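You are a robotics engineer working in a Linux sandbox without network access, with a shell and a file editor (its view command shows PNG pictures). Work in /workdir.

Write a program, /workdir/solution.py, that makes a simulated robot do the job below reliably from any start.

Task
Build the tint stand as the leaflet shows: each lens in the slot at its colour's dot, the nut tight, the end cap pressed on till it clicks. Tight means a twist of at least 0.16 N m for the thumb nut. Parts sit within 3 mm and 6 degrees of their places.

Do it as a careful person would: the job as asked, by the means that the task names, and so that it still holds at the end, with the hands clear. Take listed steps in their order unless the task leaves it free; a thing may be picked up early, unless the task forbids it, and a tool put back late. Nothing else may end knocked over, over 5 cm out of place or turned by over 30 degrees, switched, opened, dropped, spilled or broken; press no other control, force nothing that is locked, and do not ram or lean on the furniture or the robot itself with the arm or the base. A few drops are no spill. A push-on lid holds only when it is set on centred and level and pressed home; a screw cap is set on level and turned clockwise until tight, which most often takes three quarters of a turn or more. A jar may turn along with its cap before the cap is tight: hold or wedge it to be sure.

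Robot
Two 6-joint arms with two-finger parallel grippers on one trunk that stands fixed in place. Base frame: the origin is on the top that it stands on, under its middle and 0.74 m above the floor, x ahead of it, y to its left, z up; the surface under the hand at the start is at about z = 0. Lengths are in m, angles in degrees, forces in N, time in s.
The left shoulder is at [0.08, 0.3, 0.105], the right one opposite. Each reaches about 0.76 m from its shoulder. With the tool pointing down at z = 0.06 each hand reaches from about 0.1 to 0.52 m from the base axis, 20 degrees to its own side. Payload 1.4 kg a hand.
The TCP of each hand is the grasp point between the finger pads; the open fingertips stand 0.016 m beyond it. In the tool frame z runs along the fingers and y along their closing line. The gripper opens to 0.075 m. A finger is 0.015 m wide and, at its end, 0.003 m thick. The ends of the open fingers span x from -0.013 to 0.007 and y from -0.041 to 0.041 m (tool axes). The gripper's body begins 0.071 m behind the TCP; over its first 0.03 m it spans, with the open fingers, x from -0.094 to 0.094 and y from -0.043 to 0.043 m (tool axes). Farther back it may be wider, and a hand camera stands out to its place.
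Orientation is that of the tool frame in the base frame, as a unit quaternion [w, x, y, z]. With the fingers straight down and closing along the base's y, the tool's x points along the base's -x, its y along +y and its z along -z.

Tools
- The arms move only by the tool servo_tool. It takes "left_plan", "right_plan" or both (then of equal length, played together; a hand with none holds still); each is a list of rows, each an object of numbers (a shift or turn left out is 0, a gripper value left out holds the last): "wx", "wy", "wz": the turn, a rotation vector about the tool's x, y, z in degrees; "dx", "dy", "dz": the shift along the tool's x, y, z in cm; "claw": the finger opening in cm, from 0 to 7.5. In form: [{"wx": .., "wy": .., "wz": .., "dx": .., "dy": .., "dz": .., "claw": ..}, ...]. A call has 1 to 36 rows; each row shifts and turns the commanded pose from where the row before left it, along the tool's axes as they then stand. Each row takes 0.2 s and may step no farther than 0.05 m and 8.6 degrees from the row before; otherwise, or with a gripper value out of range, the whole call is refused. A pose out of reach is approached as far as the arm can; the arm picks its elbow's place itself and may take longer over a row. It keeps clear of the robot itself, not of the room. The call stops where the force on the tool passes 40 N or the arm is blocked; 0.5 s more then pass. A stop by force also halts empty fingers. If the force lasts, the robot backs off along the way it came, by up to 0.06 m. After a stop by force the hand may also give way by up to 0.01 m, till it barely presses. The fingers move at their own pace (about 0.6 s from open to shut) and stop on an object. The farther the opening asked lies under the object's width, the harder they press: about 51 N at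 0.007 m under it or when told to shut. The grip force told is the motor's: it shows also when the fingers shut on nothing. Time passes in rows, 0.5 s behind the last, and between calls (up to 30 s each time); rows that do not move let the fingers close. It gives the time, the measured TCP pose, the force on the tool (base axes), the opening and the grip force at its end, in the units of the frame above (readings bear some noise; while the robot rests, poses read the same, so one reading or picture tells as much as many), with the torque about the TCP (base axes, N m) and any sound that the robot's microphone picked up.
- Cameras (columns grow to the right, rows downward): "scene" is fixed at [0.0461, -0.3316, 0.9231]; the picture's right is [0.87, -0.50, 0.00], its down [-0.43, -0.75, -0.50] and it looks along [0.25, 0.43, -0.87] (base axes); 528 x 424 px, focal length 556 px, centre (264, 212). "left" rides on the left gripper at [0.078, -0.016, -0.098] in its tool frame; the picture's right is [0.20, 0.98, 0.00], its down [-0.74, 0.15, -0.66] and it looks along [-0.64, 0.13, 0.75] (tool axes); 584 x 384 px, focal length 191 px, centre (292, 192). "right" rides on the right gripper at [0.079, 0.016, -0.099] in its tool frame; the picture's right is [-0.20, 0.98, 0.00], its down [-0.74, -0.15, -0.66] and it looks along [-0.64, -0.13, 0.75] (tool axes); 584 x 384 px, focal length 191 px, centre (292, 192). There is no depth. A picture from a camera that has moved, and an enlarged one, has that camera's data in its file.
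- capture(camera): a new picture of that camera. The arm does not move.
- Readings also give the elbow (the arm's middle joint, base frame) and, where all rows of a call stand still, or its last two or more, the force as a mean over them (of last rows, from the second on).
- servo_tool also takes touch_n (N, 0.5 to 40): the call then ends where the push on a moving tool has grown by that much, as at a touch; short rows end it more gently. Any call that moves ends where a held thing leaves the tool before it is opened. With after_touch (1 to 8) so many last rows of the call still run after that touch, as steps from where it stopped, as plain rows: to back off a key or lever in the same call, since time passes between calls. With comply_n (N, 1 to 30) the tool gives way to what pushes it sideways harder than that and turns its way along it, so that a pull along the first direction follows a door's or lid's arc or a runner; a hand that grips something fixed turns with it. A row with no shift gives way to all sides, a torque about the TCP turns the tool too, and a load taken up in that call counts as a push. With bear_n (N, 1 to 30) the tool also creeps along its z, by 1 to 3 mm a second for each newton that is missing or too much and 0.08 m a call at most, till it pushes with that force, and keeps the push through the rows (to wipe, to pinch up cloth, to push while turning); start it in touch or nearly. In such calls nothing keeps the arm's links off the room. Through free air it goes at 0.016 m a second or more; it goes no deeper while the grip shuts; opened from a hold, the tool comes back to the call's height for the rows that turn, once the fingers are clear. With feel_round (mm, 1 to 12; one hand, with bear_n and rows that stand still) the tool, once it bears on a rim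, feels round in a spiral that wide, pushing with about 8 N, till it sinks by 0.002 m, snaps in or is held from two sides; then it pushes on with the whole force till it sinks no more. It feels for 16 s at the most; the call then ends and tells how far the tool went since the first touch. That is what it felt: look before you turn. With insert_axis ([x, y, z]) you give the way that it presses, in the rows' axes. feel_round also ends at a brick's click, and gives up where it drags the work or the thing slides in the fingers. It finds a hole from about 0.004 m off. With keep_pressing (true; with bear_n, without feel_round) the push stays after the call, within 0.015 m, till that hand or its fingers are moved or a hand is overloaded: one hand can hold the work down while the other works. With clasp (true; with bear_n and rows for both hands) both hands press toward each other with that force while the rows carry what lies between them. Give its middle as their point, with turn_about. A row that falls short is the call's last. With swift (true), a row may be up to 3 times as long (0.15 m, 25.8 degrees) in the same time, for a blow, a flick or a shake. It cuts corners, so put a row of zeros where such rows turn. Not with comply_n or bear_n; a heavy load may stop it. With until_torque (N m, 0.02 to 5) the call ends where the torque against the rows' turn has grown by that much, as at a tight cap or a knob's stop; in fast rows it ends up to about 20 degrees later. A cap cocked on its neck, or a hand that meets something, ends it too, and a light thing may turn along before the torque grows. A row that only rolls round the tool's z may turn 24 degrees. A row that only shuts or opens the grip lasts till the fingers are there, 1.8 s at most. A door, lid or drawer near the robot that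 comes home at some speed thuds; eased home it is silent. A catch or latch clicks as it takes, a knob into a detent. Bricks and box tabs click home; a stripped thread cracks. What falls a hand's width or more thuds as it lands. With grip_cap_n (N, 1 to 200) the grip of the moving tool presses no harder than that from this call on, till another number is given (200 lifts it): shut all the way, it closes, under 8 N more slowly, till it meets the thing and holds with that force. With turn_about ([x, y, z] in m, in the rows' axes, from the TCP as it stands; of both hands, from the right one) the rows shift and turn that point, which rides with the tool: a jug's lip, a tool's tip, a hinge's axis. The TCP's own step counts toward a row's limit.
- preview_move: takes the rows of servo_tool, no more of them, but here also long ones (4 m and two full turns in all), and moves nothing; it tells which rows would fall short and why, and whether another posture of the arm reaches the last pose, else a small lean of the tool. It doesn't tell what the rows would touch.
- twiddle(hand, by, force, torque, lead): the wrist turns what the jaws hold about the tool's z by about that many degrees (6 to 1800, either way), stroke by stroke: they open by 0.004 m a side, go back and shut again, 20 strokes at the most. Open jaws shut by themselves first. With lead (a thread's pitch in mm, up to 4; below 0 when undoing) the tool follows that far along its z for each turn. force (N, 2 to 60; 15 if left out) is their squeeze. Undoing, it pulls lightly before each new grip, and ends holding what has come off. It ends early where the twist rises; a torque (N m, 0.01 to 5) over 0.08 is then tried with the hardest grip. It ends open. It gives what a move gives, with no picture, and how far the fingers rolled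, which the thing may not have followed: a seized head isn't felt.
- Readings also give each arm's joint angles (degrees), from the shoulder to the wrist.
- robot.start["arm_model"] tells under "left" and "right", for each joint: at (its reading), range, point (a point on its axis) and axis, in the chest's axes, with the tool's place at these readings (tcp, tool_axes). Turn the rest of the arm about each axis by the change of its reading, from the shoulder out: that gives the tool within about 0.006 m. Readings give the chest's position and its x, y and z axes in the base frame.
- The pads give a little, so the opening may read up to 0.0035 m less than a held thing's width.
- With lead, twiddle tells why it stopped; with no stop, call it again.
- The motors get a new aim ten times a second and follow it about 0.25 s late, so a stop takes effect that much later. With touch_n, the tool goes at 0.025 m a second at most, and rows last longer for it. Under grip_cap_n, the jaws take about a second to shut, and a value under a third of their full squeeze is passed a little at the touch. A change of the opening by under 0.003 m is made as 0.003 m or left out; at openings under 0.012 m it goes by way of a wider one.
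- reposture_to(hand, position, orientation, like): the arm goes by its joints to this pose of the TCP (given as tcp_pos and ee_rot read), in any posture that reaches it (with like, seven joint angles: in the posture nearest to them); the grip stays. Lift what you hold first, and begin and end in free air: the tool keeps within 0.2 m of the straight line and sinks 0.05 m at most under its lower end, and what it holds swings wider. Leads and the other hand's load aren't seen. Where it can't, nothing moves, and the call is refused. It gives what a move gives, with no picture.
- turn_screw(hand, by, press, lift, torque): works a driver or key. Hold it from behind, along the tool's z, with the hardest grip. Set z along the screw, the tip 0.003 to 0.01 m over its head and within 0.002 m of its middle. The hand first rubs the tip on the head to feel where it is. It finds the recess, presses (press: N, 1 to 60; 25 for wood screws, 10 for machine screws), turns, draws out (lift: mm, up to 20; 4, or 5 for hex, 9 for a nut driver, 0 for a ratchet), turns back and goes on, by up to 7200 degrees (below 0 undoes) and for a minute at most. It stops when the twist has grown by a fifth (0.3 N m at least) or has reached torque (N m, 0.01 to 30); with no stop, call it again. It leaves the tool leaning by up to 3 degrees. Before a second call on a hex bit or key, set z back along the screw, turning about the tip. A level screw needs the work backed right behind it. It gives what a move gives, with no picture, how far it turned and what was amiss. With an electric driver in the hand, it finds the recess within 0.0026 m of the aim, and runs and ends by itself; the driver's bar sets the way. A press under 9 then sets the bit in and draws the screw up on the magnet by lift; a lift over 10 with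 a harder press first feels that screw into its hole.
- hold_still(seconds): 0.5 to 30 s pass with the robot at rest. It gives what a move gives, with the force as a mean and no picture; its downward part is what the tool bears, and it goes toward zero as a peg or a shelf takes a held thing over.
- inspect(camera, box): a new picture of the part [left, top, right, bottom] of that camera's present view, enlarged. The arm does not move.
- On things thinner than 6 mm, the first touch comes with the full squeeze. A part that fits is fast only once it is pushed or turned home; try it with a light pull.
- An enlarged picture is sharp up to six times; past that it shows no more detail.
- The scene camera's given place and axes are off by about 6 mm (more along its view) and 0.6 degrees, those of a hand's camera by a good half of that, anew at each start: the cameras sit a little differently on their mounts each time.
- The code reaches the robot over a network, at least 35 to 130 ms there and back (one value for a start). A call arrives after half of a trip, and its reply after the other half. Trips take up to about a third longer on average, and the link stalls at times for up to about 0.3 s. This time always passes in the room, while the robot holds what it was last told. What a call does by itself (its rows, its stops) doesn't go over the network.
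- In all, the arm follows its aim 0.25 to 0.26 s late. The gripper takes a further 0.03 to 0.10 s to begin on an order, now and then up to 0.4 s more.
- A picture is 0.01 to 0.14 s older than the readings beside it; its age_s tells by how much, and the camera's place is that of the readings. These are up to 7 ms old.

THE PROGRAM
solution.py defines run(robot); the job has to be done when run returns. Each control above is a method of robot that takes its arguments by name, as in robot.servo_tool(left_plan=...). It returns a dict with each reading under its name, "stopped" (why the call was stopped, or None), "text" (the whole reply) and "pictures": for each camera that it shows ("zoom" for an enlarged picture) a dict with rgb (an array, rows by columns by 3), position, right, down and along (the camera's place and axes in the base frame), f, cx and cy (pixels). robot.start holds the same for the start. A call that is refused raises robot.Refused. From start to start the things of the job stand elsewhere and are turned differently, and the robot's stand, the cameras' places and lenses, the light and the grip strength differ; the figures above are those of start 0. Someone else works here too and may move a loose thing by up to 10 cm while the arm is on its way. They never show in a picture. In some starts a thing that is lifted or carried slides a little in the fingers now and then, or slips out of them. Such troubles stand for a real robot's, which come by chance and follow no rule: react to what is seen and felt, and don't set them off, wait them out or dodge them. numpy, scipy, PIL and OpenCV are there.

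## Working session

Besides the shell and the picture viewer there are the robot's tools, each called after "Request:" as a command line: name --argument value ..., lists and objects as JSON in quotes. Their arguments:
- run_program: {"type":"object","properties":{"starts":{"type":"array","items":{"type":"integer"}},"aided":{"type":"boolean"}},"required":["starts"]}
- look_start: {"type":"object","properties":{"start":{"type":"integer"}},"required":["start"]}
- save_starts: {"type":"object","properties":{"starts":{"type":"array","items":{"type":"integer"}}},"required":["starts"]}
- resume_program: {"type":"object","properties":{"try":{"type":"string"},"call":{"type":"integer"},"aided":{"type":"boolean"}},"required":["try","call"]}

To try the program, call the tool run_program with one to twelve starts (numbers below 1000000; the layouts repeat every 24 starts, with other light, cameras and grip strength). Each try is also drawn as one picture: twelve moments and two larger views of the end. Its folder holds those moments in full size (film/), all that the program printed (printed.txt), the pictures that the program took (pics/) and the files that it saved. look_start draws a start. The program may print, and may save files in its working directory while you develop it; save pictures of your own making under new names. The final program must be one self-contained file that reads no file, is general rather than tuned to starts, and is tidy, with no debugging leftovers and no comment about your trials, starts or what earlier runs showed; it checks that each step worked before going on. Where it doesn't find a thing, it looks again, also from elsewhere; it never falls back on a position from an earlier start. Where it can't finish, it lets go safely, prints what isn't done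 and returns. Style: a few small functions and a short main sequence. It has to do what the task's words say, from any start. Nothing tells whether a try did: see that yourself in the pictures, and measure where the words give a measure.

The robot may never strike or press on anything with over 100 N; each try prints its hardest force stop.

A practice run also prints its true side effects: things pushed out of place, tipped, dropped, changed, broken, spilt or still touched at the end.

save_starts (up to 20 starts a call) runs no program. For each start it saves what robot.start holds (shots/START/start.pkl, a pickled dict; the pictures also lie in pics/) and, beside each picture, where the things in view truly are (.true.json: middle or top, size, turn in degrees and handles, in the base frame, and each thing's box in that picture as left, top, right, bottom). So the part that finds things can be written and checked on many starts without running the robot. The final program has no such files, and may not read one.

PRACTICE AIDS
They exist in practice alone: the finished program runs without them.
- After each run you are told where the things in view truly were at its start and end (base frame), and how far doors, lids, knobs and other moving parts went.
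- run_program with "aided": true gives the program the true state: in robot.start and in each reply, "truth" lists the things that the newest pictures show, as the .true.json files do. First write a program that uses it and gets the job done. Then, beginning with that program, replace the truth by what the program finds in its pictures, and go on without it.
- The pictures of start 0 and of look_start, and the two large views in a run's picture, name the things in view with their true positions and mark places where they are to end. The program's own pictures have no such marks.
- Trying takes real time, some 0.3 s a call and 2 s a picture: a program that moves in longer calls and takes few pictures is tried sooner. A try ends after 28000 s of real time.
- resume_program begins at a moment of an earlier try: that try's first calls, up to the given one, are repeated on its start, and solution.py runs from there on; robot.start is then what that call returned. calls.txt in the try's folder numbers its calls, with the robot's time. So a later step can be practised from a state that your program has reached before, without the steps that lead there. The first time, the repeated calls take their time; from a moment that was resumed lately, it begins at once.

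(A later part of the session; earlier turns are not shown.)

```bash
cd /workdir; f(){ grep -vE '^(left|right|chest)' runs/$1/log.txt | grep -B7 -A1 -m$2 'trouble.*held thing left' | tail -9 | cut -c1-190; echo; }; f 055_start48 1; f 055_start48 2; f 055_start52 1; f 055_start52 2;  sed -n '/^\[757 /,/^\[794 /p' runs/055_start51/log.txt | grep -E 'fit.*spacer|pick|tcp_pos|wrist_force|ee_rot' | tail -22 | cut -c1-150
```

```text
[105 196s]   fit left stand 0.71 moved [ 2.2  0.9  0.9 -0.4 -1.   0.2] err [-11.6  -0.4  -0.8] dyaw -59 tilt 0 z [0.024, 0.224]
[105 196s]   fit left stand 0.71 moved [ 2.2  0.8  0.8 -0.5 -1.1  3.2] err [-11.8  -0.4  -0.9] dyaw -56 tilt 0 z [0.024, 0.224]
[105 196s] set_down left
[106 200s] stop time: 199.5
stopped in row 9 (left hand): the held thing left the tool; the commanded pose is now the measured one
[106 200s] !! Trouble in set_down the left arm was stopped: stopped in row 9 (left hand): the held thing left the tool; the commanded pose is now the measured one
[106 200s] !! Trouble in carry_to the left arm was stopped: stopped in row 9 (left hand): the held thing left the tool; the commanded pose is now the measured one
[106 200s] !! trouble the left arm was stopped: stopped in row 9 (left hand): the held thing left the tool; the commanded pose is now the measured one
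[106 200s] recover

[1267 2392s]    stack [('spindle base', [0.256, -0.001, 0.1], -6.0, 0), ('large tier', [0.256, -0.001, 0.043], -7.0, 0), ('small tier', [0.256, -0.001, 0.101], -5.0, 0)]
[1267 2392s] pick right nut
[1270 2397s]   fit right nut 0.88 moved [-0.2 -0.  -0.1 -0.   0.  -0. ] 
[1272 2399s]   fit right nut 0.76 moved [-0.  0. -0. -0.  0.  0.] 
[1275 2404s] stop time: 2403.6
stopped in row 5 (right hand): the held thing left the tool; the commanded pose is now the measured one
[1275 2404s] !! Trouble in pick the right arm was stopped: stopped in row 5 (right hand): the held thing left the tool; the commanded pose is now the measured one
[1275 2404s] !! trouble the right arm was stopped: stopped in row 5 (right hand): the held thing left the tool; the commanded pose is now the measured one
[1275 2404s] recover

[386 773s] hand_over green lens
[386 773s] handing left 0.004 [-0.0016  0.      0.0516  0.      2.8972  0.    ] [-32.3365  -9.2475 135.5529 -45.5931 -44.0127  88.329 ] 17.105847589391786
[387 779s] heard: thud, thud
[387 779s] stop time: 778.9
heard: thud, thud
stopped in row 17 (left hand): the held thing left the tool; the commanded pose is now the measured one
[387 779s] !! Trouble in hand_over the left arm was stopped: stopped in row 17 (left hand): the held thing left the tool; the commanded pose is now the measured one
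[387 779s] !! trouble the left arm was stopped: stopped in row 17 (left hand): the held thing left the tool; the commanded pose is now the measured one
[387 779s] recover

[737 1478s] survey
[737 1478s] pick left small tier
[740 1487s]   fit left small tier 0.95 moved [ 0.   0.1  0.1 -0.  -0.   0. ] err [6.2 2.3 0.2] dyaw 2 tilt 0 z [0.0, 0.03]
[742 1489s]   fit left small tier 0.91 moved [-0.1  0.   0.  -0.  -0.   0. ] err [6.3 2.4 0.2] dyaw 2 tilt 0 z [0.0, 0.03]
[746 1495s]   fit left small tier 0.96 moved [-0.8 -1.4  1.  -0.3 -0.1  0.3] err [4.6 2.2 2.1] dyaw 2 tilt 1 z [0.022, 0.054]
[747 1504s] stop time: 1504.2
stopped in row 6 (left hand): the held thing left the tool; the commanded pose is now the measured one
[747 1504s] !! trouble the left arm was stopped: stopped in row 6 (left hand): the held thing left the tool; the commanded pose is now the measured one
[747 1504s] recover

[774 1459s]   fit left spacer 0.65 moved [ 0.  -3.4 -3.  -7.3  0.   0. ] err [-17.3   7.    1. ] dyaw -92 tilt 90 z [-0.004, 0.025]
[774 1459s]   fit left spacer 0.45 moved [-0.   3.   3.4 22.6  0.   0. ] err [-21.1  12.1   1. ] dyaw -77 tilt 90 z [-0.004, 0.025]
[774 1459s]   fit left spacer 0.89 moved [  0.   -7.7   3.2 -36.9   0.    0. ] err [-20.6   8.2   1. ] dyaw -18 tilt 90 z [-0.004, 0.025]
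[774 1459s]   fit left spacer 0.9 moved [-0.  -1.4  0.8 -7.3  0.  -0. ] err [-20.7   8.2   1. ] dyaw -2 tilt 90 z [-0.004, 0.025]
[774 1459s]   fit left spacer 0.91 moved [-0.   5.2  1.9 22.3  0.   0. ] err [-20.7   8.2   1. ] dyaw 13 tilt 90 z [-0.004, 0.025]
[774 1459s]   fit left spacer 0.57 moved [ -0.   -6.6   1.8 -34.2  -0.    0. ] err [-19.    9.5   1. ] dyaw -109 tilt 90 z [-0.004, 0.025]
[774 1459s]   fit left spacer 0.58 moved [-0.  -0.6  0.7 -7.6 -0.   0. ] err [-18.9   9.    1. ] dyaw -92 tilt 90 z [-0.004, 0.025]
[774 1459s]   fit left spacer 0.42 moved [ 0.   6.7 -0.4 20.6 -0.  -0. ] err [-20.5  11.1   1. ] dyaw -76 tilt 90 z [-0.004, 0.025]
[774 1459s]   fit left spacer 0.91 moved [-0.   5.2  1.9 22.3  0.   0. ] err [-20.7   8.2   1. ] dyaw 13 tilt 90 z [-0.004, 0.025]
[776 1477s] pick left spacer
[779 1485s]   fit left spacer 0.81 moved [ 0.   0.2 -0.   0.2 -0.   0. ] err [-20.6   8.1   1. ] dyaw 13 tilt 90 z [-0.004, 0.025]
[781 1487s]   fit left spacer 0.8 moved [-0.  -0.1 -0.1 -0.2 -0.   0. ] err [-20.6   8.2   1. ] dyaw 13 tilt 90 z [-0.004, 0.025]
left_tcp_pos: [0.2837, 0.291, 0.0257]
left_ee_rot: [-0.214, 0.927, 0.265, 0.155]
left_wrist_force: [-0.8, -0.4, 3.8]
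right_tcp_pos: [0.3093, -0.2547, 0.2555]
right_ee_rot: [0.244, -0.511, 0.82, 0.075]
right_wrist_force: [0.7, 0.3, 0.7]
[782 1489s] !! Trouble in pick the left arm was stopped: stopped in row 5 (left hand): the force on the tool passed its limit at 41 N (the readings ar
[788 1501s] pick left spacer
[791 1510s]   fit left spacer 0.82 moved [ 0.   0.1 -0.   0.1 -0.   0. ] err [-20.5   8.1   1. ] dyaw 13 tilt 90 z [-0.004, 0.025]
[793 1512s]   fit left spacer 0.81 moved [-0.  -0.1 -0.1 -0.1 -0.   0. ] err [-20.5   8.2   1. ] dyaw 13 tilt 90 z [-0.004, 0.025]
```

```bash
cd /workdir; sed -n 60,241p src/a_base.py; cat src/f_plan.py
```

```text
    return vectors @ pose[..., :3, :3].swapaxes(-1, -2)


def apply(pose, points):
    return rotate(pose, points) + origin(pose)[..., None, :]


def bearing(pose):
    return np.arctan2(pose[..., 1, 0], pose[..., 0, 0]) / DEG


def unit(v):
    return v / (norm(v, axis=-1, keepdims=True) + 1e-12)


def spread(across, up, tilt, yaw):
    """Standard deviations of a pose, from millimetres and degrees."""
    return np.array([across * MM, across * MM, up * MM, tilt * DEG, tilt * DEG, yaw * DEG])


HERE, FLIP = np.eye(4), turn("y", 180)


# ---------------------------------------------------------------- shapes

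def circle(radius, x=0.0, y=0.0):
    angle = np.arange(48) * 7.5 * DEG
    return np.c_[x + radius * np.cos(angle), y + radius * np.sin(angle)]


def oblong(x0, x1, y0, y1):
    return np.array([(x0, y0), (x1, y0), (x1, y1), (x0, y1)])


def flatted(radius, flat):
    """A D section, its flat toward x."""
    angle = np.linspace(1, -1, 33) * (np.pi - np.arccos(flat / radius))
    return radius * np.c_[-np.cos(angle), np.sin(angle)]


def level(section, z):
    return np.c_[section, np.full(len(section), z)]


def trace(corners, closed=True):
    """Edge points along a polyline, as rows of place and direction."""
    corners = np.array(corners, float)
    corners = np.r_[corners, corners[:1]] if closed else corners
    steps = np.diff(corners, axis=0)
    ends = np.r_[0, np.cumsum(norm(steps, axis=1))]
    count = int(np.clip(ends[-1] / (2 * MM), 2, 56))
    along = (np.arange(count) + 0.5) * ends[-1] / count
    i = np.searchsorted(ends, along) - 1
    return np.c_[corners[i] + unit(steps[i]) * (along - ends[i])[:, None], unit(steps[i])]


def moved(pose, edges):
    return np.concatenate([apply(pose, edges[:, :3]), rotate(pose, edges[:, 3:])], -1)


class Solid:
    """The convex hull of some corners."""

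    def __init__(self, corners):
        self.corners = np.array(corners)
        self.planes = np.unique(ConvexHull(self.corners).equations.round(7), axis=0)
        self.middle = self.corners.mean(0, keepdims=True)
        self.radius = norm(self.corners - self.middle, axis=1).max()

    def heights(self, points):
        return points @ self.planes[:, :3].T + self.planes[:, 3]

    def gap(self, other, poses):
        """A lower bound of the distance to another solid at these poses in this one's frame."""
        theirs = self.heights(apply(poses, other.corners)).min(-2).max(-1)
        mine = other.heights(apply(inv(poses), self.corners)).min(-2).max(-1)
        return np.maximum(theirs, mine)

    def hides(self, points, eye, grown):
        start, end = self.heights(points) - grown, self.heights(eye) - grown
        cross = start / (start - end + 1e-12)
        enter = np.where(start > end, cross, 0).max(1)
        leave = np.where(start > end, 1, cross).min(1)
        return (np.maximum(enter, 0) < leave) & (end.max() > 0)


class Prism(Solid):
    """A section drawn out along the z of a pose."""

    def __init__(self, section, low, high, pose=HERE):
        self.section, self.ends, self.pose = section, (low, high), pose
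        coarse = section[::3] if len(section) == 48 else section
        super().__init__(apply(pose, np.r_[level(coarse, low), level(coarse, high)]))
        self.rims = [moved(pose, trace(level(section, z))) for z in self.ends]

    def sides(self, eye):
        """The two edges that bound its outline as seen from the eye."""
        eye = apply(inv(self.pose), eye)[0, :2] @ [1, 1j]
        angle = np.angle((self.section @ [1, 1j] - eye) / -eye)
        return [moved(self.pose, trace([[*self.section[i], z] for z in self.ends], False))
                for i in (angle.argmin(), angle.argmax())]


def block(x0, x1, y0, y1, z0, z1):
    return Prism(oblong(x0, x1, y0, y1), z0, z1)


def rod(radius, low, high):
    return Prism(circle(radius), low, high)


def ring(radius, z, x=0.0):
    return trace(level(circle(radius, x), z))


class Shape:
    """Solids and the edges drawn on them; for parts also the grip's height, width and depth, and the way back from it."""

    def __init__(self, solids, marks=(), grip=0.0, width=0.0, mass=0.0, depth=0.0, back=0.06):
        self.solids, self.marks, self.mass = solids, list(marks), mass
        self.grip, self.width, self.depth, self.back = grip, width, shift(z=depth), shift(z=-back)
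        self.corners = np.vstack([solid.corners for solid in solids])
        self.radius = norm(self.corners[:, :2], axis=1).max()
        self.height = max(points[:, 2].max() for points in [self.corners, *marks])
        self.on_side = shift(-self.height / 2, 0, self.radius) @ turn("y", 90)

    def edges(self, eye):
        prisms = [solid for solid in self.solids if isinstance(solid, Prism)]
        return np.vstack(self.marks + [e for p in prisms for e in p.rims + p.sides(eye)])


PLATE, SLOT_DEPTH, SHOULDER, STUD_TOP, LENS_MIDDLE = 0.014, 0.010, 0.168, 0.199, 0.0295
DOTS = {"large tier": ["red", "orange", "yellow", "green", "teal", "blue", "purple", "pink"],
        "small tier": ["grey", "brown", "grey", "brown"]}
SLOT_RADIUS, DOT_BEYOND = {"large tier": 0.06005, "small tier": 0.03105}, 0.00955
CENTRE = shift(z=LENS_MIDDLE)
RACK_PLACES = [shift(x, y, 0.006) for y in (-0.024, 0.024) for x in (-0.058, 0, 0.058)]


def spokes(kind):
    return turn("z", np.linspace(0, 360, len(DOTS[kind]), endpoint=False))


def tier_shape(kind, radius, mass):
    slot = SLOT_RADIUS[kind]
    marks = np.r_[ring(0.00535, PLATE, slot + DOT_BEYOND),
                  trace(level(oblong(slot - 0.0023, slot + 0.0023, -0.0093, 0.0093), PLATE))]
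    hole = trace(level(flatted(0.0063, 0.00355), 0.0299))
    return Shape([rod(radius, 0, PLATE), rod(0.0138, PLATE, 0.0299)],
                 [hole, *moved(spokes(kind), marks)], 0.019, 0.0276, mass)


def stand_shape(flat=None):
    """The shaft counts as round until its flat has been found."""
    shaft = flatted(0.006, flat) if flat else circle(0.006)
    corners = [trace([[*shaft[i], PLATE], [*shaft[i], SHOULDER]], False) for i in (0, -1) if flat]
    return Shape([rod(0.060, 0, 0.0117), Prism(shaft, PLATE, SHOULDER), rod(0.0038, SHOULDER + 2 * MM, 0.1973)],
                 [ring(0.0583, PLATE), ring(0.003, STUD_TOP), *corners], 0.135, 0.0108, 1.3, 0.012)


def leaflet_shape():
    face = [(0, 0.211, 0.003), (0, -0.211, 0.003), (0.124, -0.211, 0.268), (0.124, 0.211, 0.268)]
    return Shape([Solid(face + [(0.2, 0.211, 0), (0.2, -0.211, 0)])],
                 [trace([face[i - 1], face[i]], False)[::2] for i in range(4)])


LENS = [Prism(circle(0.021), -0.002, 0.002, CENTRE @ turn("x", 90)), block(-0.009, 0.009, -0.002, 0.002, 0, 0.0105)]
SHAPES = {
    "stand": stand_shape(),
    "keyed stand": stand_shape(0.0032),
    "large tier": tier_shape("large tier", 0.078, 0.2),
    "small tier": tier_shape("small tier", 0.048, 0.08),
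    "collar": Shape([rod(0.020, 0.0005, 0.0135)], [ring(0.0066, 0.0137)], 0.005, 0.040),
    "spacer": Shape([rod(0.011, 0.0003, 0.0277)], [ring(0.0066, 0.0278)], 0.012, 0.022),
    "drum": Shape([rod(0.019, 0.0005, 0.0255)], [ring(0.0066, 0.0257)], 0.010, 0.038),
    "nut": Shape([rod(0.01406, 0.0042, 0.0153), rod(0.0075, 0, 0.0042)], [ring(0.0049, 0.0153)], 0.008, 0.0282),
    "cap": Shape([rod(0.0085, 0, 0.0127)], [ring(0.0055, 0.0157)], 0.0055, 0.017),
    "lens": Shape(LENS, [], 0.037, 0.004, back=0.035),
    "lens by its rim": Shape(LENS, [], -0.003, 0.042, back=0.035),
    "rack": Shape([block(-0.083, 0.083, -0.0385, 0.0385, 0, PLATE)]),
    "leaflet": leaflet_shape(),
}


# ---------------------------------------------------------------- keeping clear

HIGH = np.array([0, -12, 86, 84, 0, 0])
AZIMUTHS = np.arange(-180, 180, 7.5)
LEANS, SIDEWAYS = [28, 14, 42, 0, -14, -26, -34], [65, 80, 95, -90]
ROOMY = 0.03


def posture(arm, pan, tip, roll):
    """A high posture, mirrored for the right arm."""
    return HIGH + arm.side * np.array([pan, 0, 0, 0, tip, roll], float)


def grasps(shape, azimuths, lean=LEANS[0]):
    """Poses of the tool in a thing's frame; it leans so that the wrist stays within its range high up."""
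    depth = shape.depth @ shift(z=0.004 * (np.abs(lean) > 60))
    return shift(z=shape.grip) @ turn("z", azimuths) @ turn("y", -lean) @ FLIP @ inv(TIP) @ depth


def solids_of(things):
    """Solids with their poses and the extra room they need."""
    return [(*pair, 0) for thing in things for pair in thing.solids()]


def obstacles(scene, arm, spared=()):
    other = scene.other(arm)
    things = [thing for thing in scene.found() if thing.root() is not arm and thing not in spared]
    return solids_of(things) + [(*pair, 0) for pair in scene.fixtures()] + [(*pair, 0.035) for pair in other.solids(other.q, other.width)]


def clearance(arm, q, width, room):
    """The least gap between the arm with its load and the solids of the room, for each row of readings."""
    own, gaps = arm.solids(q, width)[1:], np.full(len(q), ROOMY)
    if arm.held:
        own += [(solid, arm.frames(q)[-1] @ inv(arm.pose()) @ pose) for solid, pose in arm.held.solids()]
    middles = np.vstack([apply(pose, solid.middle) for solid, pose, _ in room])
    radii = np.array([solid.radius + extra for solid, _, extra in room])
    for mine, poses in own:
        apart = norm(apply(poses, mine.middle) - middles, axis=2) - radii - mine.radius
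        for k in np.flatnonzero((apart < gaps[:, None]).any(0)):
            (theirs, pose, extra), near = room[k], apart[:, k] < gaps
            gaps[near] = np.minimum(gaps[near], theirs.gap(mine, inv(pose) @ poses[near]) - extra)
    return gaps


def rate(scene, arm, exact, passing, width, spared=(), grazed=()):
    """How well the arm can take each choice of tool poses; minus infinity where it cannot.

    Poses that it only passes may lean a little. It may graze the table and some things. After troubles, chance has a say."""
    q = arm.exact_reading(np.stack(exact + passing, 1))
    leeway = arm.leeway(q)
    leeway[:, len(exact):, 3] += 12
    slack, scores = leeway.min((1, 2)), np.full(len(q), -np.inf)
    ok = slack > 3
    gaps, grazes = [clearance(arm, q[ok].reshape(-1, 6), width, room).reshape(-1, q.shape[1]).min(1) / MM
                    for room in (obstacles(scene, arm, [*spared, *grazed]), solids_of(grazed) + [(TABLE, HERE, 0)])]
    comfort = 0.5 * np.log(np.minimum(slack[ok], 15)) - abs(q[ok, :, 5]).max(1) / 200 + np.minimum(grazes - 2, 0) / 3
    scores[ok] = np.where((gaps > 3) & (grazes > -6), np.log(np.maximum(gaps, 3) * MM) + comfort, -np.inf)
    return scores + scene.random.normal(0, 0.3 * scene.troubles, len(q))


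def best_of(scores, what):
    """The index of the best score."""
    scores = np.array(scores)
    if scores.max() == -np.inf:
        raise Trouble(f"no pose to {what}")
    return np.unravel_index(scores.argmax(), scores.shape)


def detours(scene, arm, goal):
    """Lists of postures to pass through, the plainest first, each with the share of the usual room it has to keep."""
    def lifted(q, share):
        return q + share * (HIGH - q) * [0, 1, 1, 1, 0, 0]

    def way_out(q, scale):
        up, back, share = scene.random.uniform(0, [0.05, 0.06, 1.2])
        out = arm.reading(shift(z=up) @ arm.frames(q)[-1] @ shift(z=-back))
        return list(np.clip([out, lifted(out, share) + scene.random.normal(0, scale, 6)], LOWEST + 4, HIGHEST - 4))
    for a, b in (0, 0), (0.4, 0), (0, 0.4), (0.4, 0.4), (1, 0), (0, 1), (1, 1):
        yield [lifted(q, share) for q, share in ((arm.aim, a), (goal, b)) if share], 1
    for need in np.linspace(0, 1, 160):
        yield way_out(arm.aim, 20 * need) + way_out(goal, 20 * need)[::-1], min(1.3 - need, 1)
    for need in np.linspace(0, 1, 40):
        yield arm.way_back + way_out(goal, 20 * need)[::-1], 0.6 - need / 2


def travel(scene, arm, goal):
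    """Takes the arm to these joint readings by a way that has room all along."""
    room = obstacles(scene, arm) + [(TABLE, HERE, 0)]
    ends = clearance(arm, np.array([arm.aim, goal]), arm.width, room)
    for vias, care in detours(scene, arm, goal):
        stops = [arm.aim, *vias, goal]
        path = np.vstack([arm.aim] + [glide(arm.side, a, b) for a, b in zip(stops, stops[1:])])
        checked = np.r_[(path[:-1] + path[1:]) / 2, path]
        tips = origin(forward(arm.side, checked)[-1])
        growing = ends - 0.3 * abs(ends) + 0.15 * care * norm(tips[:, None] - tips[[len(path) - 1, -1]], axis=2)
        if (clearance(arm, checked, arm.width, room) >= np.minimum(growing.min(1), 0.02 * care)).all():
            arm.way_back = stops[::-1]
            arm.play(path[1:])
            return arm.rebase()
    raise Trouble(f"no free way for the {arm.name} arm")


def park(scene, arm):
    """Out of the other arm's way, with the camera on the middle of the table."""
    travel(scene, arm, posture(arm, -5, -20, -55))
```

```bash
cd /workdir; sed -n '/^\[781 /,/^\[783 /p' runs/055_start51/log.txt | cut -c1-220 | head -30; sed -n 95,157p src/b_arm.py
```

```text
[781 1487s]   fit left spacer 0.8 moved [-0.  -0.1 -0.1 -0.2 -0.   0. ] err [-20.6   8.2   1. ] dyaw 13 tilt 90 z [-0.004, 0.025]
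[782 1489s] stop time: 1489.4
left_tcp_pos: [0.2837, 0.291, 0.0257]
left_ee_rot: [-0.214, 0.927, 0.265, 0.155]
left_wrist_force: [-0.8, -0.4, 3.8]
left_mean force: [-14.92, -20.52, 29.39]
left_ft_torque: [-0.17, 0.03, -0.08]
left_grip_width: 0.0479
left_finger_force: 0.0
left_joint angles: [34.0, -5.5, 0.0, 143.9, 49.8, 119.6, -112.0]
left_elbow: [0.056, 0.3028, 0.3681]
right_tcp_pos: [0.3093, -0.2547, 0.2555]
right_ee_rot: [0.244, -0.511, 0.82, 0.075]
right_wrist_force: [0.7, 0.3, 0.7]
right_mean force: [-0.41, -0.01, -0.72]
right_ft_torque: [0.03, 0.01, 0.01]
right_grip_width: 0.0133
right_finger_force: 0.0
right_joint angles: [5.0, -12.0, 0.0, 85.7, 84.0, 70.0, -54.8]
right_elbow: [0.025, -0.303, 0.3631]
left joints allow a turn about the tool's z of: [0.0, -250.0]
chest position: [-0.0, 0.0001, 0.105]
chest axes: [[1.0, 0.0, 0.0], [0.0, 1.0, 0.0], [0.0, 0.0, 1.0]]
stops so far: 1, the hardest at 41 N
stopped in row 5 (left hand): the force on the tool passed its limit at 41 N (the readings are from after the stop); the commanded pose is now the measured one
[782 1489s] !! Trouble in pick the left arm was stopped: stopped in row 5 (left hand): the force on the tool passed its limit at 41 N (the readings are from after the stop); the commanded pose is now the measured one
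[782 1489s] !! trouble the left arm was stopped: stopped in row 5 (left hand): the force on the tool passed its limit at 41 N (the readings are from after the stop); the commanded pose is now the measured one
[782 1489s] recover
[782 1489s] clear_hands
[784 1493s] park left
    def saved(self):
        return self.mean.copy(), self.cov.copy()

    def loosen(self, slot, sigma, keep=1.0):
        self.mean[slot] *= keep
        self.cov[slot] *= keep
        self.cov[:, slot] *= keep
        self.cov[slot, slot] += np.diag(np.square(sigma))

    @staticmethod
    def linearise(pose_of, x):
        """A pose that depends on the state, and the derivative of its twist."""
        pose = pose_of(x)
        return pose, untwist(inv(pose) @ pose_of(x + 1e-6 * np.eye(len(x)))).T / 1e-6

    def put(self, thing, parent, place, sigma):
        """Sets a thing at a place in its parent's frame; the place may depend on the state."""
        change = np.eye(len(self.mean))
        if callable(place):
            place, change[thing.slot] = self.linearise(place, self.mean)
        else:
            change[thing.slot] = 0
        self.cov = change @ self.cov @ change.T
        self.mean[thing.slot] = 0
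        self.loosen(thing.slot, sigma)
        thing.parent, thing.place = parent, place


class Thing:
    """A part; place is None while it has not been found."""

    def __init__(self, belief, kind):
        self.belief, self.kind, self.shape = belief, kind, SHAPES.get(kind)
        self.slot = belief.grow(np.zeros(6))
        self.parent = self.place = self.colour = self.lost_at = None
        self.tint = np.zeros(3)

    def pose(self, x=None):
        x = self.belief.mean if x is None else x
        own = self.place @ twist(x[..., self.slot])
        return own if self.parent is None else self.parent.pose(x) @ own

    def seat(self):
        """Its pose, but without the play that it has in a slot."""
        return self.parent.pose() @ self.place if isinstance(self.parent, Thing) else self.pose()

    def lose(self):
        self.lost_at = origin(self.pose())
        self.parent, self.place, self.shape = None, None, SHAPES[self.kind]

    def known(self):
        return self.place is not None and (not isinstance(self.parent, Thing) or self.parent.known())

    def root(self):
        """The arm that carries it, or the thing on the table that it belongs to."""
        return self.parent.root() if isinstance(self.parent, Thing) else self.parent or self

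    def solids(self, x=None):
        pose = self.pose(x)
        return [(solid, pose) for solid in self.shape.solids]

    def __str__(self):
        return f"{self.colour} {self.kind}" if self.colour else self.kind
```

```bash
cd /workdir; cat dev/ed.py; cat dev/dry.py | head -60; sed -n 1,58p src/a_base.py
```

```text
def sub(p,a,b,n=1):
    p=p if p.startswith('/') else '/workdir/'+p
    s=open(p).read(); assert a in s,(p,a); open(p,'w').write(s.replace(a,b) if n==0 else s.replace(a,b,n))
def between(p,a,b,new):
    p='/workdir/'+p; s=open(p).read(); i=s.index(a); j=s.index(b,i) if b else len(s); open(p,'w').write(s[:i]+new+s[j:])
A,B,C,D,E,F,G,H,I,J,K=['src/'+n+'.py' for n in 'a_base b_arm c_move d_see e_find f_plan g_handle h_build i_fallen j_lens k_main'.split()]
"""kinematic dry run, no perception"""
import sys,os,pickle,time; sys.path.insert(0,'/workdir/dev')
os.environ['OMP_NUM_THREADS']='1'; os.environ['OPENBLAS_NUM_THREADS']='1'
import tint; from tint import *
np.set_printoptions(precision=3,suppress=True,linewidth=200)
LAY=pickle.load(open('/workdir/dev/layouts.pkl','rb'))
LOG=[]; S={}
def note(*a):
    if a[0] in('anyhow','handing','lens choice','!! trouble','station','stand at','carry'): LOG.append(' '.join(map(str,a)))
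tint.note=note
class R:
    class Refused(Exception): pass
    start=None
def read(arm,reply):
    arm.q=np.array([0,-12,86,84,0,0.]); arm.width=.075; arm.reply={'left_wrist_force':0,'right_wrist_force':0,'left_ft_torque':[0,0,1],'right_ft_torque':[0,0,1],'text':'','stopped':None}
Arm.read=read
def play(arm,path,rest=3,**o):
    S['rows']+=len(path)+rest+2.5
    lee=arm.leeway(path).min()
    if lee<0.5: LOG.append('LIMIT %s %s %s'%(arm.name,arm.leeway(path).min(0).round(1),S.get('step')))
    arm.q=arm.aim=path[-1]; return False
Arm.play=play
def grip(arm,w,force=200):
    if arm.held: return
    if w==0:
        w=S['picking'].shape.width-MM
    arm.width=w
Arm.grip=grip
def feel_down(arm,f,s):
    st=S['scene'].stand; h=ON_STUD[arm.held.kind]
    arm.push(shift(z=h-origin(inv(st.pose())@arm.held.pose())[2])@arm.pose()); return True
Arm.feel_down=feel_down
tint.look=lambda scene,arm,*things,around=None:[True]*len(things)
tint.survey=lambda *a,**k:None
tint.get_ready=lambda scene:[park(scene,a) for a in scene.arms]
tint.touch_down=lambda arm,place:arm.push(arm.tool_for(place))
Scene.zoom=lambda *a,**k:None
tint.flat_votes=lambda p,stand,yaws:-abs((yaws+180)%360-180)
def stroke(scene,arm,nut,c):
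    arm.play(grip_nut(scene,arm,nut,6)); arm.grip(.04)
    scene.belief.put(nut,scene.stand,shift(z=max(height_of(scene,nut)-.004,seat_of(scene,nut))),np.zeros(6)); return height_of(scene,nut)<seat_of(scene,nut)+1e-4
tint.stroke=stroke
_c=tint.carry_to
def carry_to(scene,thing,place,*a):
    note('carry',thing,origin(thing.pose())[:2],origin(place)[:2]); return _c(scene,thing,place,*a)
tint.carry_to=carry_to
_p=tint.pick
def pick(scene,arm,thing,*a):
    S['picking']=thing
    return _p(scene,arm,thing,*a)
tint.pick=pick
def build(layout,colours,seed):
    scene=Scene(R()); rng=np.random.default_rng(seed); S.update(scene=scene,rows=0); LOG.clear()
    for a in scene.arms: scene.belief.mean[a.offsets]=rng.normal(0,[1.4,1.4,1.9,1.9,1.5,1.5])
    for t,(k,x,y,yaw) in zip(scene.things,layout): scene.belief.put(t,None,shift(x,y)@turn('z',yaw),np.zeros(6))
    for l,c in zip(scene.all('lens'),colours): l.colour=c
    return scene
def go(scene,upto=99):
    done=[]
    try:
"""Builds the tint stand as its leaflet shows.

The hand cameras find the parts by fitting their edges. One Kalman filter holds the poses of
all things together with the errors of both arms, so every picture also calibrates the arms.
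"""
from contextlib import suppress
from itertools import product

import cv2
import numpy as np
from numpy.linalg import inv, norm
from scipy.optimize import linear_sum_assignment
from scipy.spatial import ConvexHull
from scipy.spatial.transform import Rotation

MM, DEG = 0.001, np.pi / 180


class Trouble(Exception):
    """A step did not work out."""


# ---------------------------------------------------------------- poses (4 x 4, also stacked)

def shift(x=0.0, y=0.0, z=0.0):
    offset = np.stack(np.broadcast_arrays(x, y, z), -1)
    pose = np.tile(np.eye(4), offset.shape[:-1] + (1, 1))
    pose[..., :3, 3] = offset
    return pose


def turn(axis, degrees):
    i, j = {"x": (1, 2), "y": (2, 0), "z": (0, 1)}[axis]
    angle = np.radians(degrees)
    pose = np.tile(np.eye(4), angle.shape + (1, 1))
    pose[..., i, i] = pose[..., j, j] = np.cos(angle)
    pose[..., j, i], pose[..., i, j] = np.sin(angle), -np.sin(angle)
    return pose


def twist(v):
    """The pose of a shift and a rotation vector."""
    v = np.array(v, float)
    pose = shift(v[..., 0], v[..., 1], v[..., 2])
    turns = Rotation.from_rotvec(v[..., 3:].reshape(-1, 3)).as_matrix()
    pose[..., :3, :3] = turns.reshape(v.shape[:-1] + (3, 3))
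    return pose


def untwist(pose):
    turns = Rotation.from_matrix(pose[..., :3, :3].reshape(-1, 3, 3)).as_rotvec()
    return np.concatenate([origin(pose), turns.reshape(pose.shape[:-2] + (3,))], -1)


def origin(pose):
    return pose[..., :3, 3]
```

```bash
cd /workdir; cat src/e_find.py; sed -n 1,94p src/b_arm.py
```

```text
# ---------------------------------------------------------------- finding things

TINTS = {"red": (-0.3, -1.6, -1.5), "orange": (-0.1, -0.9, -1.6), "yellow": (0, -0.2, -1.3), "green": (-1.3, -0.6, -1.4),
         "teal": (-1.5, -0.5, -0.5), "blue": (-1.5, -1.1, -0.1), "purple": (-0.7, -1.4, -0.2), "pink": (-0.15, -0.7, -0.3),
         "brown": (-0.7, -1.3, -1.7), "grey": (-1, -1, -0.9)}
SMALL_TONES = {"collar": (-0.34, -0.61, -0.84), "spacer": (-0.75, -0.75, -0.76), "drum": (0.27, 0.15, -0.05),
               "nut": (0.14, -0.09, -0.95), "cap": (-1.25, -1.27, -1.28)}
WORK_AREA = np.array([[0.04, -0.66], [0.72, 0.74]])


def grid(low, high, step):
    return np.mgrid[low[0]:high[0]:step, low[1]:high[1]:step].reshape(2, -1).T


def on_table(picture, pixel, height, yaw=0.0):
    """The pose, by the state, of a thing on the table whose point at this height shows at a pixel."""
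    def place(x):
        camera = picture.arm.camera(x)
        ray, eye = rotate(camera, picture.rays(pixel[None]))[..., 0, :], origin(camera)
        spot = eye + ray * (height - eye[..., 2:]) / ray[..., 2:]
        return shift(spot[..., 0], spot[..., 1]) @ turn("z", yaw)
    return place


def open_table(scene, picture):
    """Points of the work area that the picture shows free of known things, and their pixels."""
    points = level(grid(*WORK_AREA, 0.005), PLATE)
    camera = picture.arm.camera()
    points = points[norm(points - origin(camera), axis=1) < 1.6 * camera[2, 3]]
    points = points[scene.in_sight(picture, points + [0, 0, -2 * MM], scene.belief.mean)]
    return points, picture.pixels(apply(inv(camera), points))


def outline_guesses(picture, kind, points, pixels):
    """The likeliest few places of a large thing, by its outline."""
    shape, variants, blur = SHAPES[kind], HERE[None], 2.2
    if kind == "leaflet":
        edges, points = np.vstack(shape.marks)[::2], grid((0.42, -0.4), (0.72, 0.5), 0.012)
        variants, blur = turn("z", np.arange(-36, 37, 4)), 4
    elif kind == "stand":
        edges = np.r_[shape.solids[0].rims[1][::2], trace([(0, 0, 0.04), (0, 0, STUD_TOP)], False)[::6]]
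    else:
        light = sample(picture.tones, pixels).mean(1)
        edges, points = shape.solids[0].rims[1][::2], points[light > np.median(light) + 0.1]
        if kind == "rack":
            variants = turn("z", np.arange(0, 180, 10))
        elif not picture.arm.calibrated():
            variants = np.array([np.diag([size, size, 1, 1]) for size in np.arange(0.85, 1.2, 0.05)])
    poses = (shift(points[:, 0], points[:, 1])[:, None] @ variants).reshape(-1, 4, 4)
    score = picture.support(moved(inv(picture.arm.camera()) @ poses, edges), blur).mean(1) if len(poses) else np.zeros(1)
    for _ in range(2):
        if score.max() > 0.3:
            best = poses[score.argmax()]
            yield origin(best), bearing(best)
            score[norm(origin(poses) - origin(best), axis=1) < 0.06] = 0


def dot_tints(picture, tier):
    """The colours of a tier's dots against its plate."""
    dots = tier.pose() @ spokes(tier.kind) @ shift(SLOT_RADIUS[tier.kind] + DOT_BEYOND, 0, PLATE)
    patch = level(circle(0.002)[::8], 0)
    plate = np.median(picture.tone(apply(dots @ shift(-0.004, 0.014), patch)), axis=0)
    return picture.tone(apply(dots, patch)) - plate


def orient_tier(scene, picture, tier):
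    """Tells a tier's like-looking turns apart by its dots' colours and the flat of its hole."""
    turns, seen = spokes(tier.kind), unit(dot_tints(picture, tier))
    wanted = unit(np.array([TINTS[colour] for colour in DOTS[tier.kind]]))
    colours = np.array([np.mean((np.roll(seen, -k, 0) * wanted).sum(1)) for k in range(len(turns))])
    hole = picture.support(moved(inv(picture.arm.camera()) @ tier.pose() @ turns, tier.shape.marks[0]), 1).mean(1)
    best = (10 * colours + hole).argmax()
    note("orient", tier, colours.round(2), hole.round(2))
    scene.belief.put(tier, None, lambda x: tier.pose(x) @ turns[best], np.zeros(6))
    return colours[best] > 0.85


def lens_tints(picture, rack, lenses):
    """The colours of lenses against their rack."""
    plate = picture.tone(apply(rack.pose(), level(grid((-0.07, -0.008), (0.07, 0.009), 0.008), PLATE)))
    patch = apply(CENTRE @ turn("x", 90), level(grid((-0.012, 0), (0.013, 0.016), 0.004), 0))
    return np.array([picture.tone(apply(lens.pose(), patch)) - plate for lens in lenses])


def sample_tints(scene, picture, rack):
    """Adds what a picture shows of the colours of a rack's lenses to their earlier samples."""
    lenses = scene.children(rack)
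    for lens, tint in zip(lenses, lens_tints(picture, rack, lenses)):
        if scene.in_sight(picture, apply(lens.pose(), [[0, 0, 0.051]]), scene.belief.mean, lens).all():
            lens.tint = lens.tint + tint


def orient_rack(scene, picture, rack):
    """Checks a rack by the colours of its lenses; once those are named they also tell its ends apart."""
    lenses, scores = scene.children(rack), []
    if not lenses or not lenses[0].colour:
        return not lenses or np.mean(norm(lens_tints(picture, rack, lenses), axis=1) > 0.45) > 0.6
    for _ in range(3):
        scores.append(np.sum(lens_tints(picture, rack, lenses) * unit(np.array([TINTS[lens.colour] for lens in lenses]))))
        if len(scores) < 2 or scores[-1] < scores[-2]:
            scene.belief.put(rack, None, lambda x: rack.pose(x) @ turn("z", 180), np.zeros(6))
        else:
            return True
    return True


def name_lenses(scene):
    colours = DOTS["large tier"] + DOTS["small tier"]
    likeness = unit(np.array([lens.tint for lens in scene.all("lens")])) @ unit(np.array([TINTS[c] for c in colours])).T
    for lens, k in zip(scene.all("lens"), linear_sum_assignment(-likeness)[1]):
        lens.colour = colours[k]


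def find_large(scene, picture, thing, table):
    """Looks for a tier, a rack, the stand or the leaflet, and checks each guess in an enlarged picture."""
    belief = scene.belief
    check = orient_tier if thing.kind in DOTS else orient_rack if thing.kind == "rack" else lambda *_: True
    turned = {"large tier": 14, "small tier": 28, "stand": 0}.get(thing.kind, 4)
    sigma = spread(12, 6, 2, turned) if thing.kind == "leaflet" else spread(4, 0.2, 0.1, turned)
    for spot, yaw in outline_guesses(picture, thing.kind, *table):
        before = belief.saved()
        pixel = picture.pixels(apply(inv(picture.arm.camera()), spot[None] + [0, 0, PLATE]))[0]
        belief.put(thing, None, on_table(picture, pixel, PLATE, yaw), sigma)
        close = picture if thing.kind == "leaflet" else scene.zoom(picture.arm, apply(thing.pose(), thing.shape.corners), 0.02)
        if close and scene.observe(close, thing, 0.7 if thing.kind in DOTS else 0.58, 30) and check(scene, close, thing):
            if thing.kind == "rack":
                sample_tints(scene, close, thing)
            return True
        belief.mean, belief.cov = before
        thing.place = None
    return False


def blobs(picture, pixels):
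    """The middles of the compact spots, among the pixels given, that stand out from the table."""
    free = np.zeros(picture.rgb.shape[:2], np.uint8)
    free[tuple(pixels.round().astype(int).T[::-1])] = 1
    free = cv2.morphologyEx(free, cv2.MORPH_CLOSE, np.ones((7, 7)))
    ground = np.log(cv2.medianBlur(picture.rgb, 41).astype(np.float32) + 12)
    hue, contrast = ground - ground.mean(2, keepdims=True), picture.tones - ground
    grey = norm(hue - np.median(sample(hue, pixels), axis=0), axis=2) < 0.06
    odd = (contrast.mean(2) < -0.35) | (contrast[..., 0] - contrast[..., 2] > 0.18)
    odd = cv2.morphologyEx(odd.astype(np.uint8), cv2.MORPH_OPEN, np.ones((3, 3)))
    count, labels, _, middles = cv2.connectedComponentsWithStats(odd * free * grey)
    for k in range(1, count):
        spot = (labels == k).astype(np.uint8)
        rim = cv2.dilate(spot, np.ones((7, 7))) > spot
        if 15 < spot.sum() < 900 and odd[rim].mean() < 0.15 and free[rim].mean() > 0.7:
            yield middles[k]


def tone_mismatch(picture, part):
    """How far the colour of a small part is from what it should be against the table."""
    pose, shape = part.pose(), part.shape
    own = level(circle(0.78 * shape.radius), shape.height - MM) if upright(part) else level(circle(0.003), shape.height / 2)
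    miss = picture.tone(apply(pose, own)) - picture.tone(level(circle(shape.radius + 0.02, *origin(pose)[:2]), 0)) - SMALL_TONES[part.kind]
    return norm(miss - 0.6 * miss.mean())


def upright(part):
    return part.pose()[2, 2] > 0.9


def rest(scene, picture, pixel, part, yaw):
    """Puts a small part on the table at a pixel: upright or, with a yaw, on its side."""
    shape = part.shape
    if yaw is None:
        return scene.belief.put(part, None, on_table(picture, pixel, 0.6 * shape.height), spread(3, 0.2, 0.1, 0))
    place = on_table(picture, pixel, shape.radius, yaw)
    scene.belief.put(part, None, lambda x: place(x) @ shape.on_side, [0.2 * MM, 3 * MM, 3 * MM, 12 * DEG, 0.1 * DEG, 0])


def rate_guess(scene, picture, close, pixel, kind, yaw):
    """How well a small part that rests in this way suits an enlarged picture."""
    belief, before = scene.belief, scene.belief.saved()
    scene.things.append(Thing(belief, kind))
    rest(scene, picture, pixel, scene.things[-1], yaw)
    quality, belief.mean, _ = scene.fit(close, scene.things[-1])
    score = (quality or 0) - 0.5 * tone_mismatch(close, scene.things.pop())
    belief.mean, belief.cov = before
    return score


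def find_small(scene, picture, pixel):
    """Enlarges a blob and takes it for the small part that fits it best, if one of that kind is missing."""
    parts, spot = scene.all(*SMALL_TONES), origin(on_table(picture, pixel, 0.012)(scene.belief.mean))
    wanted = {part.kind: part for part in parts if not part.known()}
    if not wanted or any(norm(origin(p.pose()) - spot) < p.shape.radius + 0.012 for p in parts if p.known()):
        return
    close = scene.zoom(picture.arm, spot[None] + [0, 0, 0.012], 0.045)
    guesses = [(kind, None) for kind in SMALL_TONES]
    guesses += [(kind, yaw) for kind, part in wanted.items() if part.lost_at is not None for yaw in range(0, 360, 30)]
    scores = [rate_guess(scene, picture, close, pixel, *guess) for guess in guesses]
    kind, yaw = guesses[np.argmax(scores)]
    note("small", spot.round(3), {g: round(float(v), 2) for g, v in zip(guesses, scores) if v > max(scores) - 0.25})
    if kind in wanted and max(scores) > 0.55:
        rest(scene, picture, pixel, wanted[kind], yaw)
        scene.observe(close, wanted[kind])


def scan(scene, arm):
    """Refines the large things in view and looks for all that are missing."""
    picture = arm.picture()
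    for thing in scene.all("large tier", "small tier", "rack", "stand"):
        if thing.known() and thing.parent is None and (thing.kind in DOTS or arm.calibrated()):
            points = apply(thing.pose(), thing.shape.corners)
            if len(scene.visible_edges(picture, thing, scene.belief.mean)) > 50 and norm(points.mean(0) - origin(arm.camera())) < 0.62:
                close = scene.zoom(arm, points, 0.025 if arm.calibrated() else 0.07)
                if scene.observe(close, thing, 0.7 if thing.kind in DOTS else 0.55) and thing.kind == "rack":
                    sample_tints(scene, close, thing)
    table = open_table(scene, picture)
    for thing in scene.all(*DOTS) + scene.all("leaflet") + scene.all("rack") + [scene.stand]:
        if not thing.known() and len(table[0]) and (thing.kind in DOTS or arm.calibrated()):
            table = open_table(scene, picture) if find_large(scene, picture, thing, table) else table
    for pixel in blobs(picture, table[1]) if len(table[0]) and arm.calibrated() else []:
        find_small(scene, picture, pixel)


def calibrate_mount(scene, arm):
    """Finds where the camera sits on its hand from the open fingertips."""
    fingers = Thing(scene.belief, "fingers")
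    fingers.shape = fingers_shape(arm.width)
    scene.belief.put(fingers, arm, HERE, spread(0.2, 0.2, 0.2, 0.2))
    return scene.observe(arm.picture([146, 120, 438, 312]), fingers)


# ---------------------------------------------------------------- the arms' build

SIDES = {"left": 1, "right": -1}
LOWEST, HIGHEST = np.array([-148, -88, 20, -88, -88, -118]), np.array([148, 118, 175, 88, 88, 118])
WRIST_TO_TOOL, TIP = FLIP @ shift(0.044, 0, 0.1662), shift(0.002, 0, 0.0145)
MOUNTS = {1: twist([0.0788, -0.016, -0.0995, -0.5995, -0.4883, 1.3038]),
          -1: twist([0.0788, 0.016, -0.0995, -0.5152, -0.6327, 1.6902])}
FINGER_PROFILE = [(0.0145, -0.004, 0.003), (-0.0135, -0.027, 0.008), (-0.038, -0.052, 0.018), (-0.056, -0.094, 0.024)]
LINKS = [block(-0.04, 0.04, -0.05, 0.05, 0.05, 0.3), block(-0.04, 0.28, -0.045, 0.045, -0.02, 0.1),
         block(-0.04, 0.04, -0.04, 0.04, -0.11, 0.04)]
HAND = [block(-0.096, 0.012, -0.044, 0.044, -0.085, -0.071), block(-0.093, -0.012, -0.032, 0.032, -0.2, -0.085),
        block(-0.012, 0.066, -0.025, 0.025, -0.135, -0.108)]
CAMERA_BODY = block(-0.014, 0.014, -0.014, 0.014, -0.03, 0.002)
TABLE, MAST = block(-0.1, 0.9, -0.9, 0.9, -0.05, 0), rod(0.06, 0, 0.8)
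FOOT = [block(-0.04, 0.04, -0.105, 0.105, -0.105, -0.09), rod(0.07, -0.105, 0.05)]


def finger_solids(sign):
    cuts = [level(oblong(back, 0.0065, 0, sign * thick), z) for z, back, thick in FINGER_PROFILE]
    carriage = block(-0.094, 0.008, -sign * 0.038, sign * 0.024, -0.071, -0.06)
    return [Solid(np.r_[a, b]) for a, b in zip(cuts, cuts[1:])] + [carriage]


FINGERS = {sign: finger_solids(sign) for sign in (1, -1)}


def fingers_shape(width):
    """The outline of the open fingertips as their own hand's camera sees it."""
    marks = []
    for sign in (1, -1):
        outer = [(0.0065, sign * (width / 2 + thick), z) for z, _, thick in FINGER_PROFILE[:3]]
        inner = [(back, sign * width / 2, z) for z, back, _ in FINGER_PROFILE[:2]]
        marks += [trace(outer, False), trace([(0.0065, sign * width / 2, 0.0145)] + inner, False)]
    return Shape([Solid(np.vstack(marks)[:, :3] - [0.01, 0, 0.002])], marks)


def arm_base(side):
    return shift(0.06, 0.3 * side, 0.105)


def forward(side, q):
    """The frames of upper arm, forearm, wrist and tool at these joint angles."""
    q = np.moveaxis(q, -1, 0)
    upper = arm_base(side) @ turn("z", q[0]) @ shift(0.02) @ turn("y", q[1])
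    fore = upper @ shift(z=0.264) @ turn("y", q[2] - 90)
    wrist = fore @ shift(0.245, 0, 0.06) @ turn("y", q[3] - 90)
    return upper, fore, wrist, wrist @ shift(z=-0.074) @ turn("x", q[4]) @ turn("z", q[5]) @ WRIST_TO_TOOL


def inverse(side, tool):
    wrist = inv(arm_base(side)) @ tool @ inv(WRIST_TO_TOOL)
    x, y, z = np.moveaxis(origin(wrist), -1, 0)
    pan = np.arctan2(y, x)
    m = turn("z", -pan / DEG) @ wrist
    pitch = np.arctan2(m[..., 0, 2], m[..., 2, 2])
    out, up = np.hypot(x, y) - 0.02 + 0.074 * np.sin(pitch), z + 0.074 * np.cos(pitch)
    a, b = 0.264, np.hypot(0.245, 0.06)
    bend = np.arccos(np.clip((out ** 2 + up ** 2 - a * a - b * b) / (2 * a * b), -1, 1))
    shoulder = np.arctan2(out, up) - np.arctan2(b * np.sin(bend), a + b * np.cos(bend))
    elbow = bend + np.arctan2(0.06, 0.245)
    return np.stack([pan, shoulder, elbow, pitch + np.pi - shoulder - elbow, np.arcsin(np.clip(-m[..., 1, 2], -1, 1)),
                     np.arctan2(m[..., 1, 0], m[..., 1, 1])], -1) / DEG


def weight_torques(side, q, load):
    """What the links and a load put on the three pitch joints, in N m."""
    upper, fore, wrist, tool = forward(side, q)
    pivots = [origin(frame) for frame in (upper, fore, wrist)]
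    masses = [(1.4, (pivots[0] + pivots[1]) / 2, 0), (1.0, (pivots[1] + pivots[2]) / 2, 1), (0.45, pivots[2], 2),
              (0.4, origin(wrist @ shift(z=-0.074)), 2), (0.7, origin(tool @ shift(-0.04, 0, -0.085)), 2), (load, origin(tool), 2)]
    torques = np.zeros(np.shape(q))
    for j, pivot in enumerate(pivots):
        moment = sum(np.cross(place - pivot, [0, 0, -9.81 * mass]) for mass, place, link in masses if link >= j)
        torques[..., j + 1] = (moment * upper[..., :3, 1]).sum(-1)
    return torques


# ---------------------------------------------------------------- what is believed

class Belief:
    """A Gaussian over the arms' errors and the things' poses."""

    def __init__(self):
        self.mean, self.cov = np.zeros(0), np.zeros((0, 0))

    def grow(self, sigma, mean=0.0):
        start = len(self.mean)
        self.mean = np.r_[self.mean, np.broadcast_to(mean, len(sigma))]
        self.cov = np.pad(self.cov, (0, len(sigma)))
        self.loosen(slice(start, None), sigma)
        return slice(start, len(self.mean))
```

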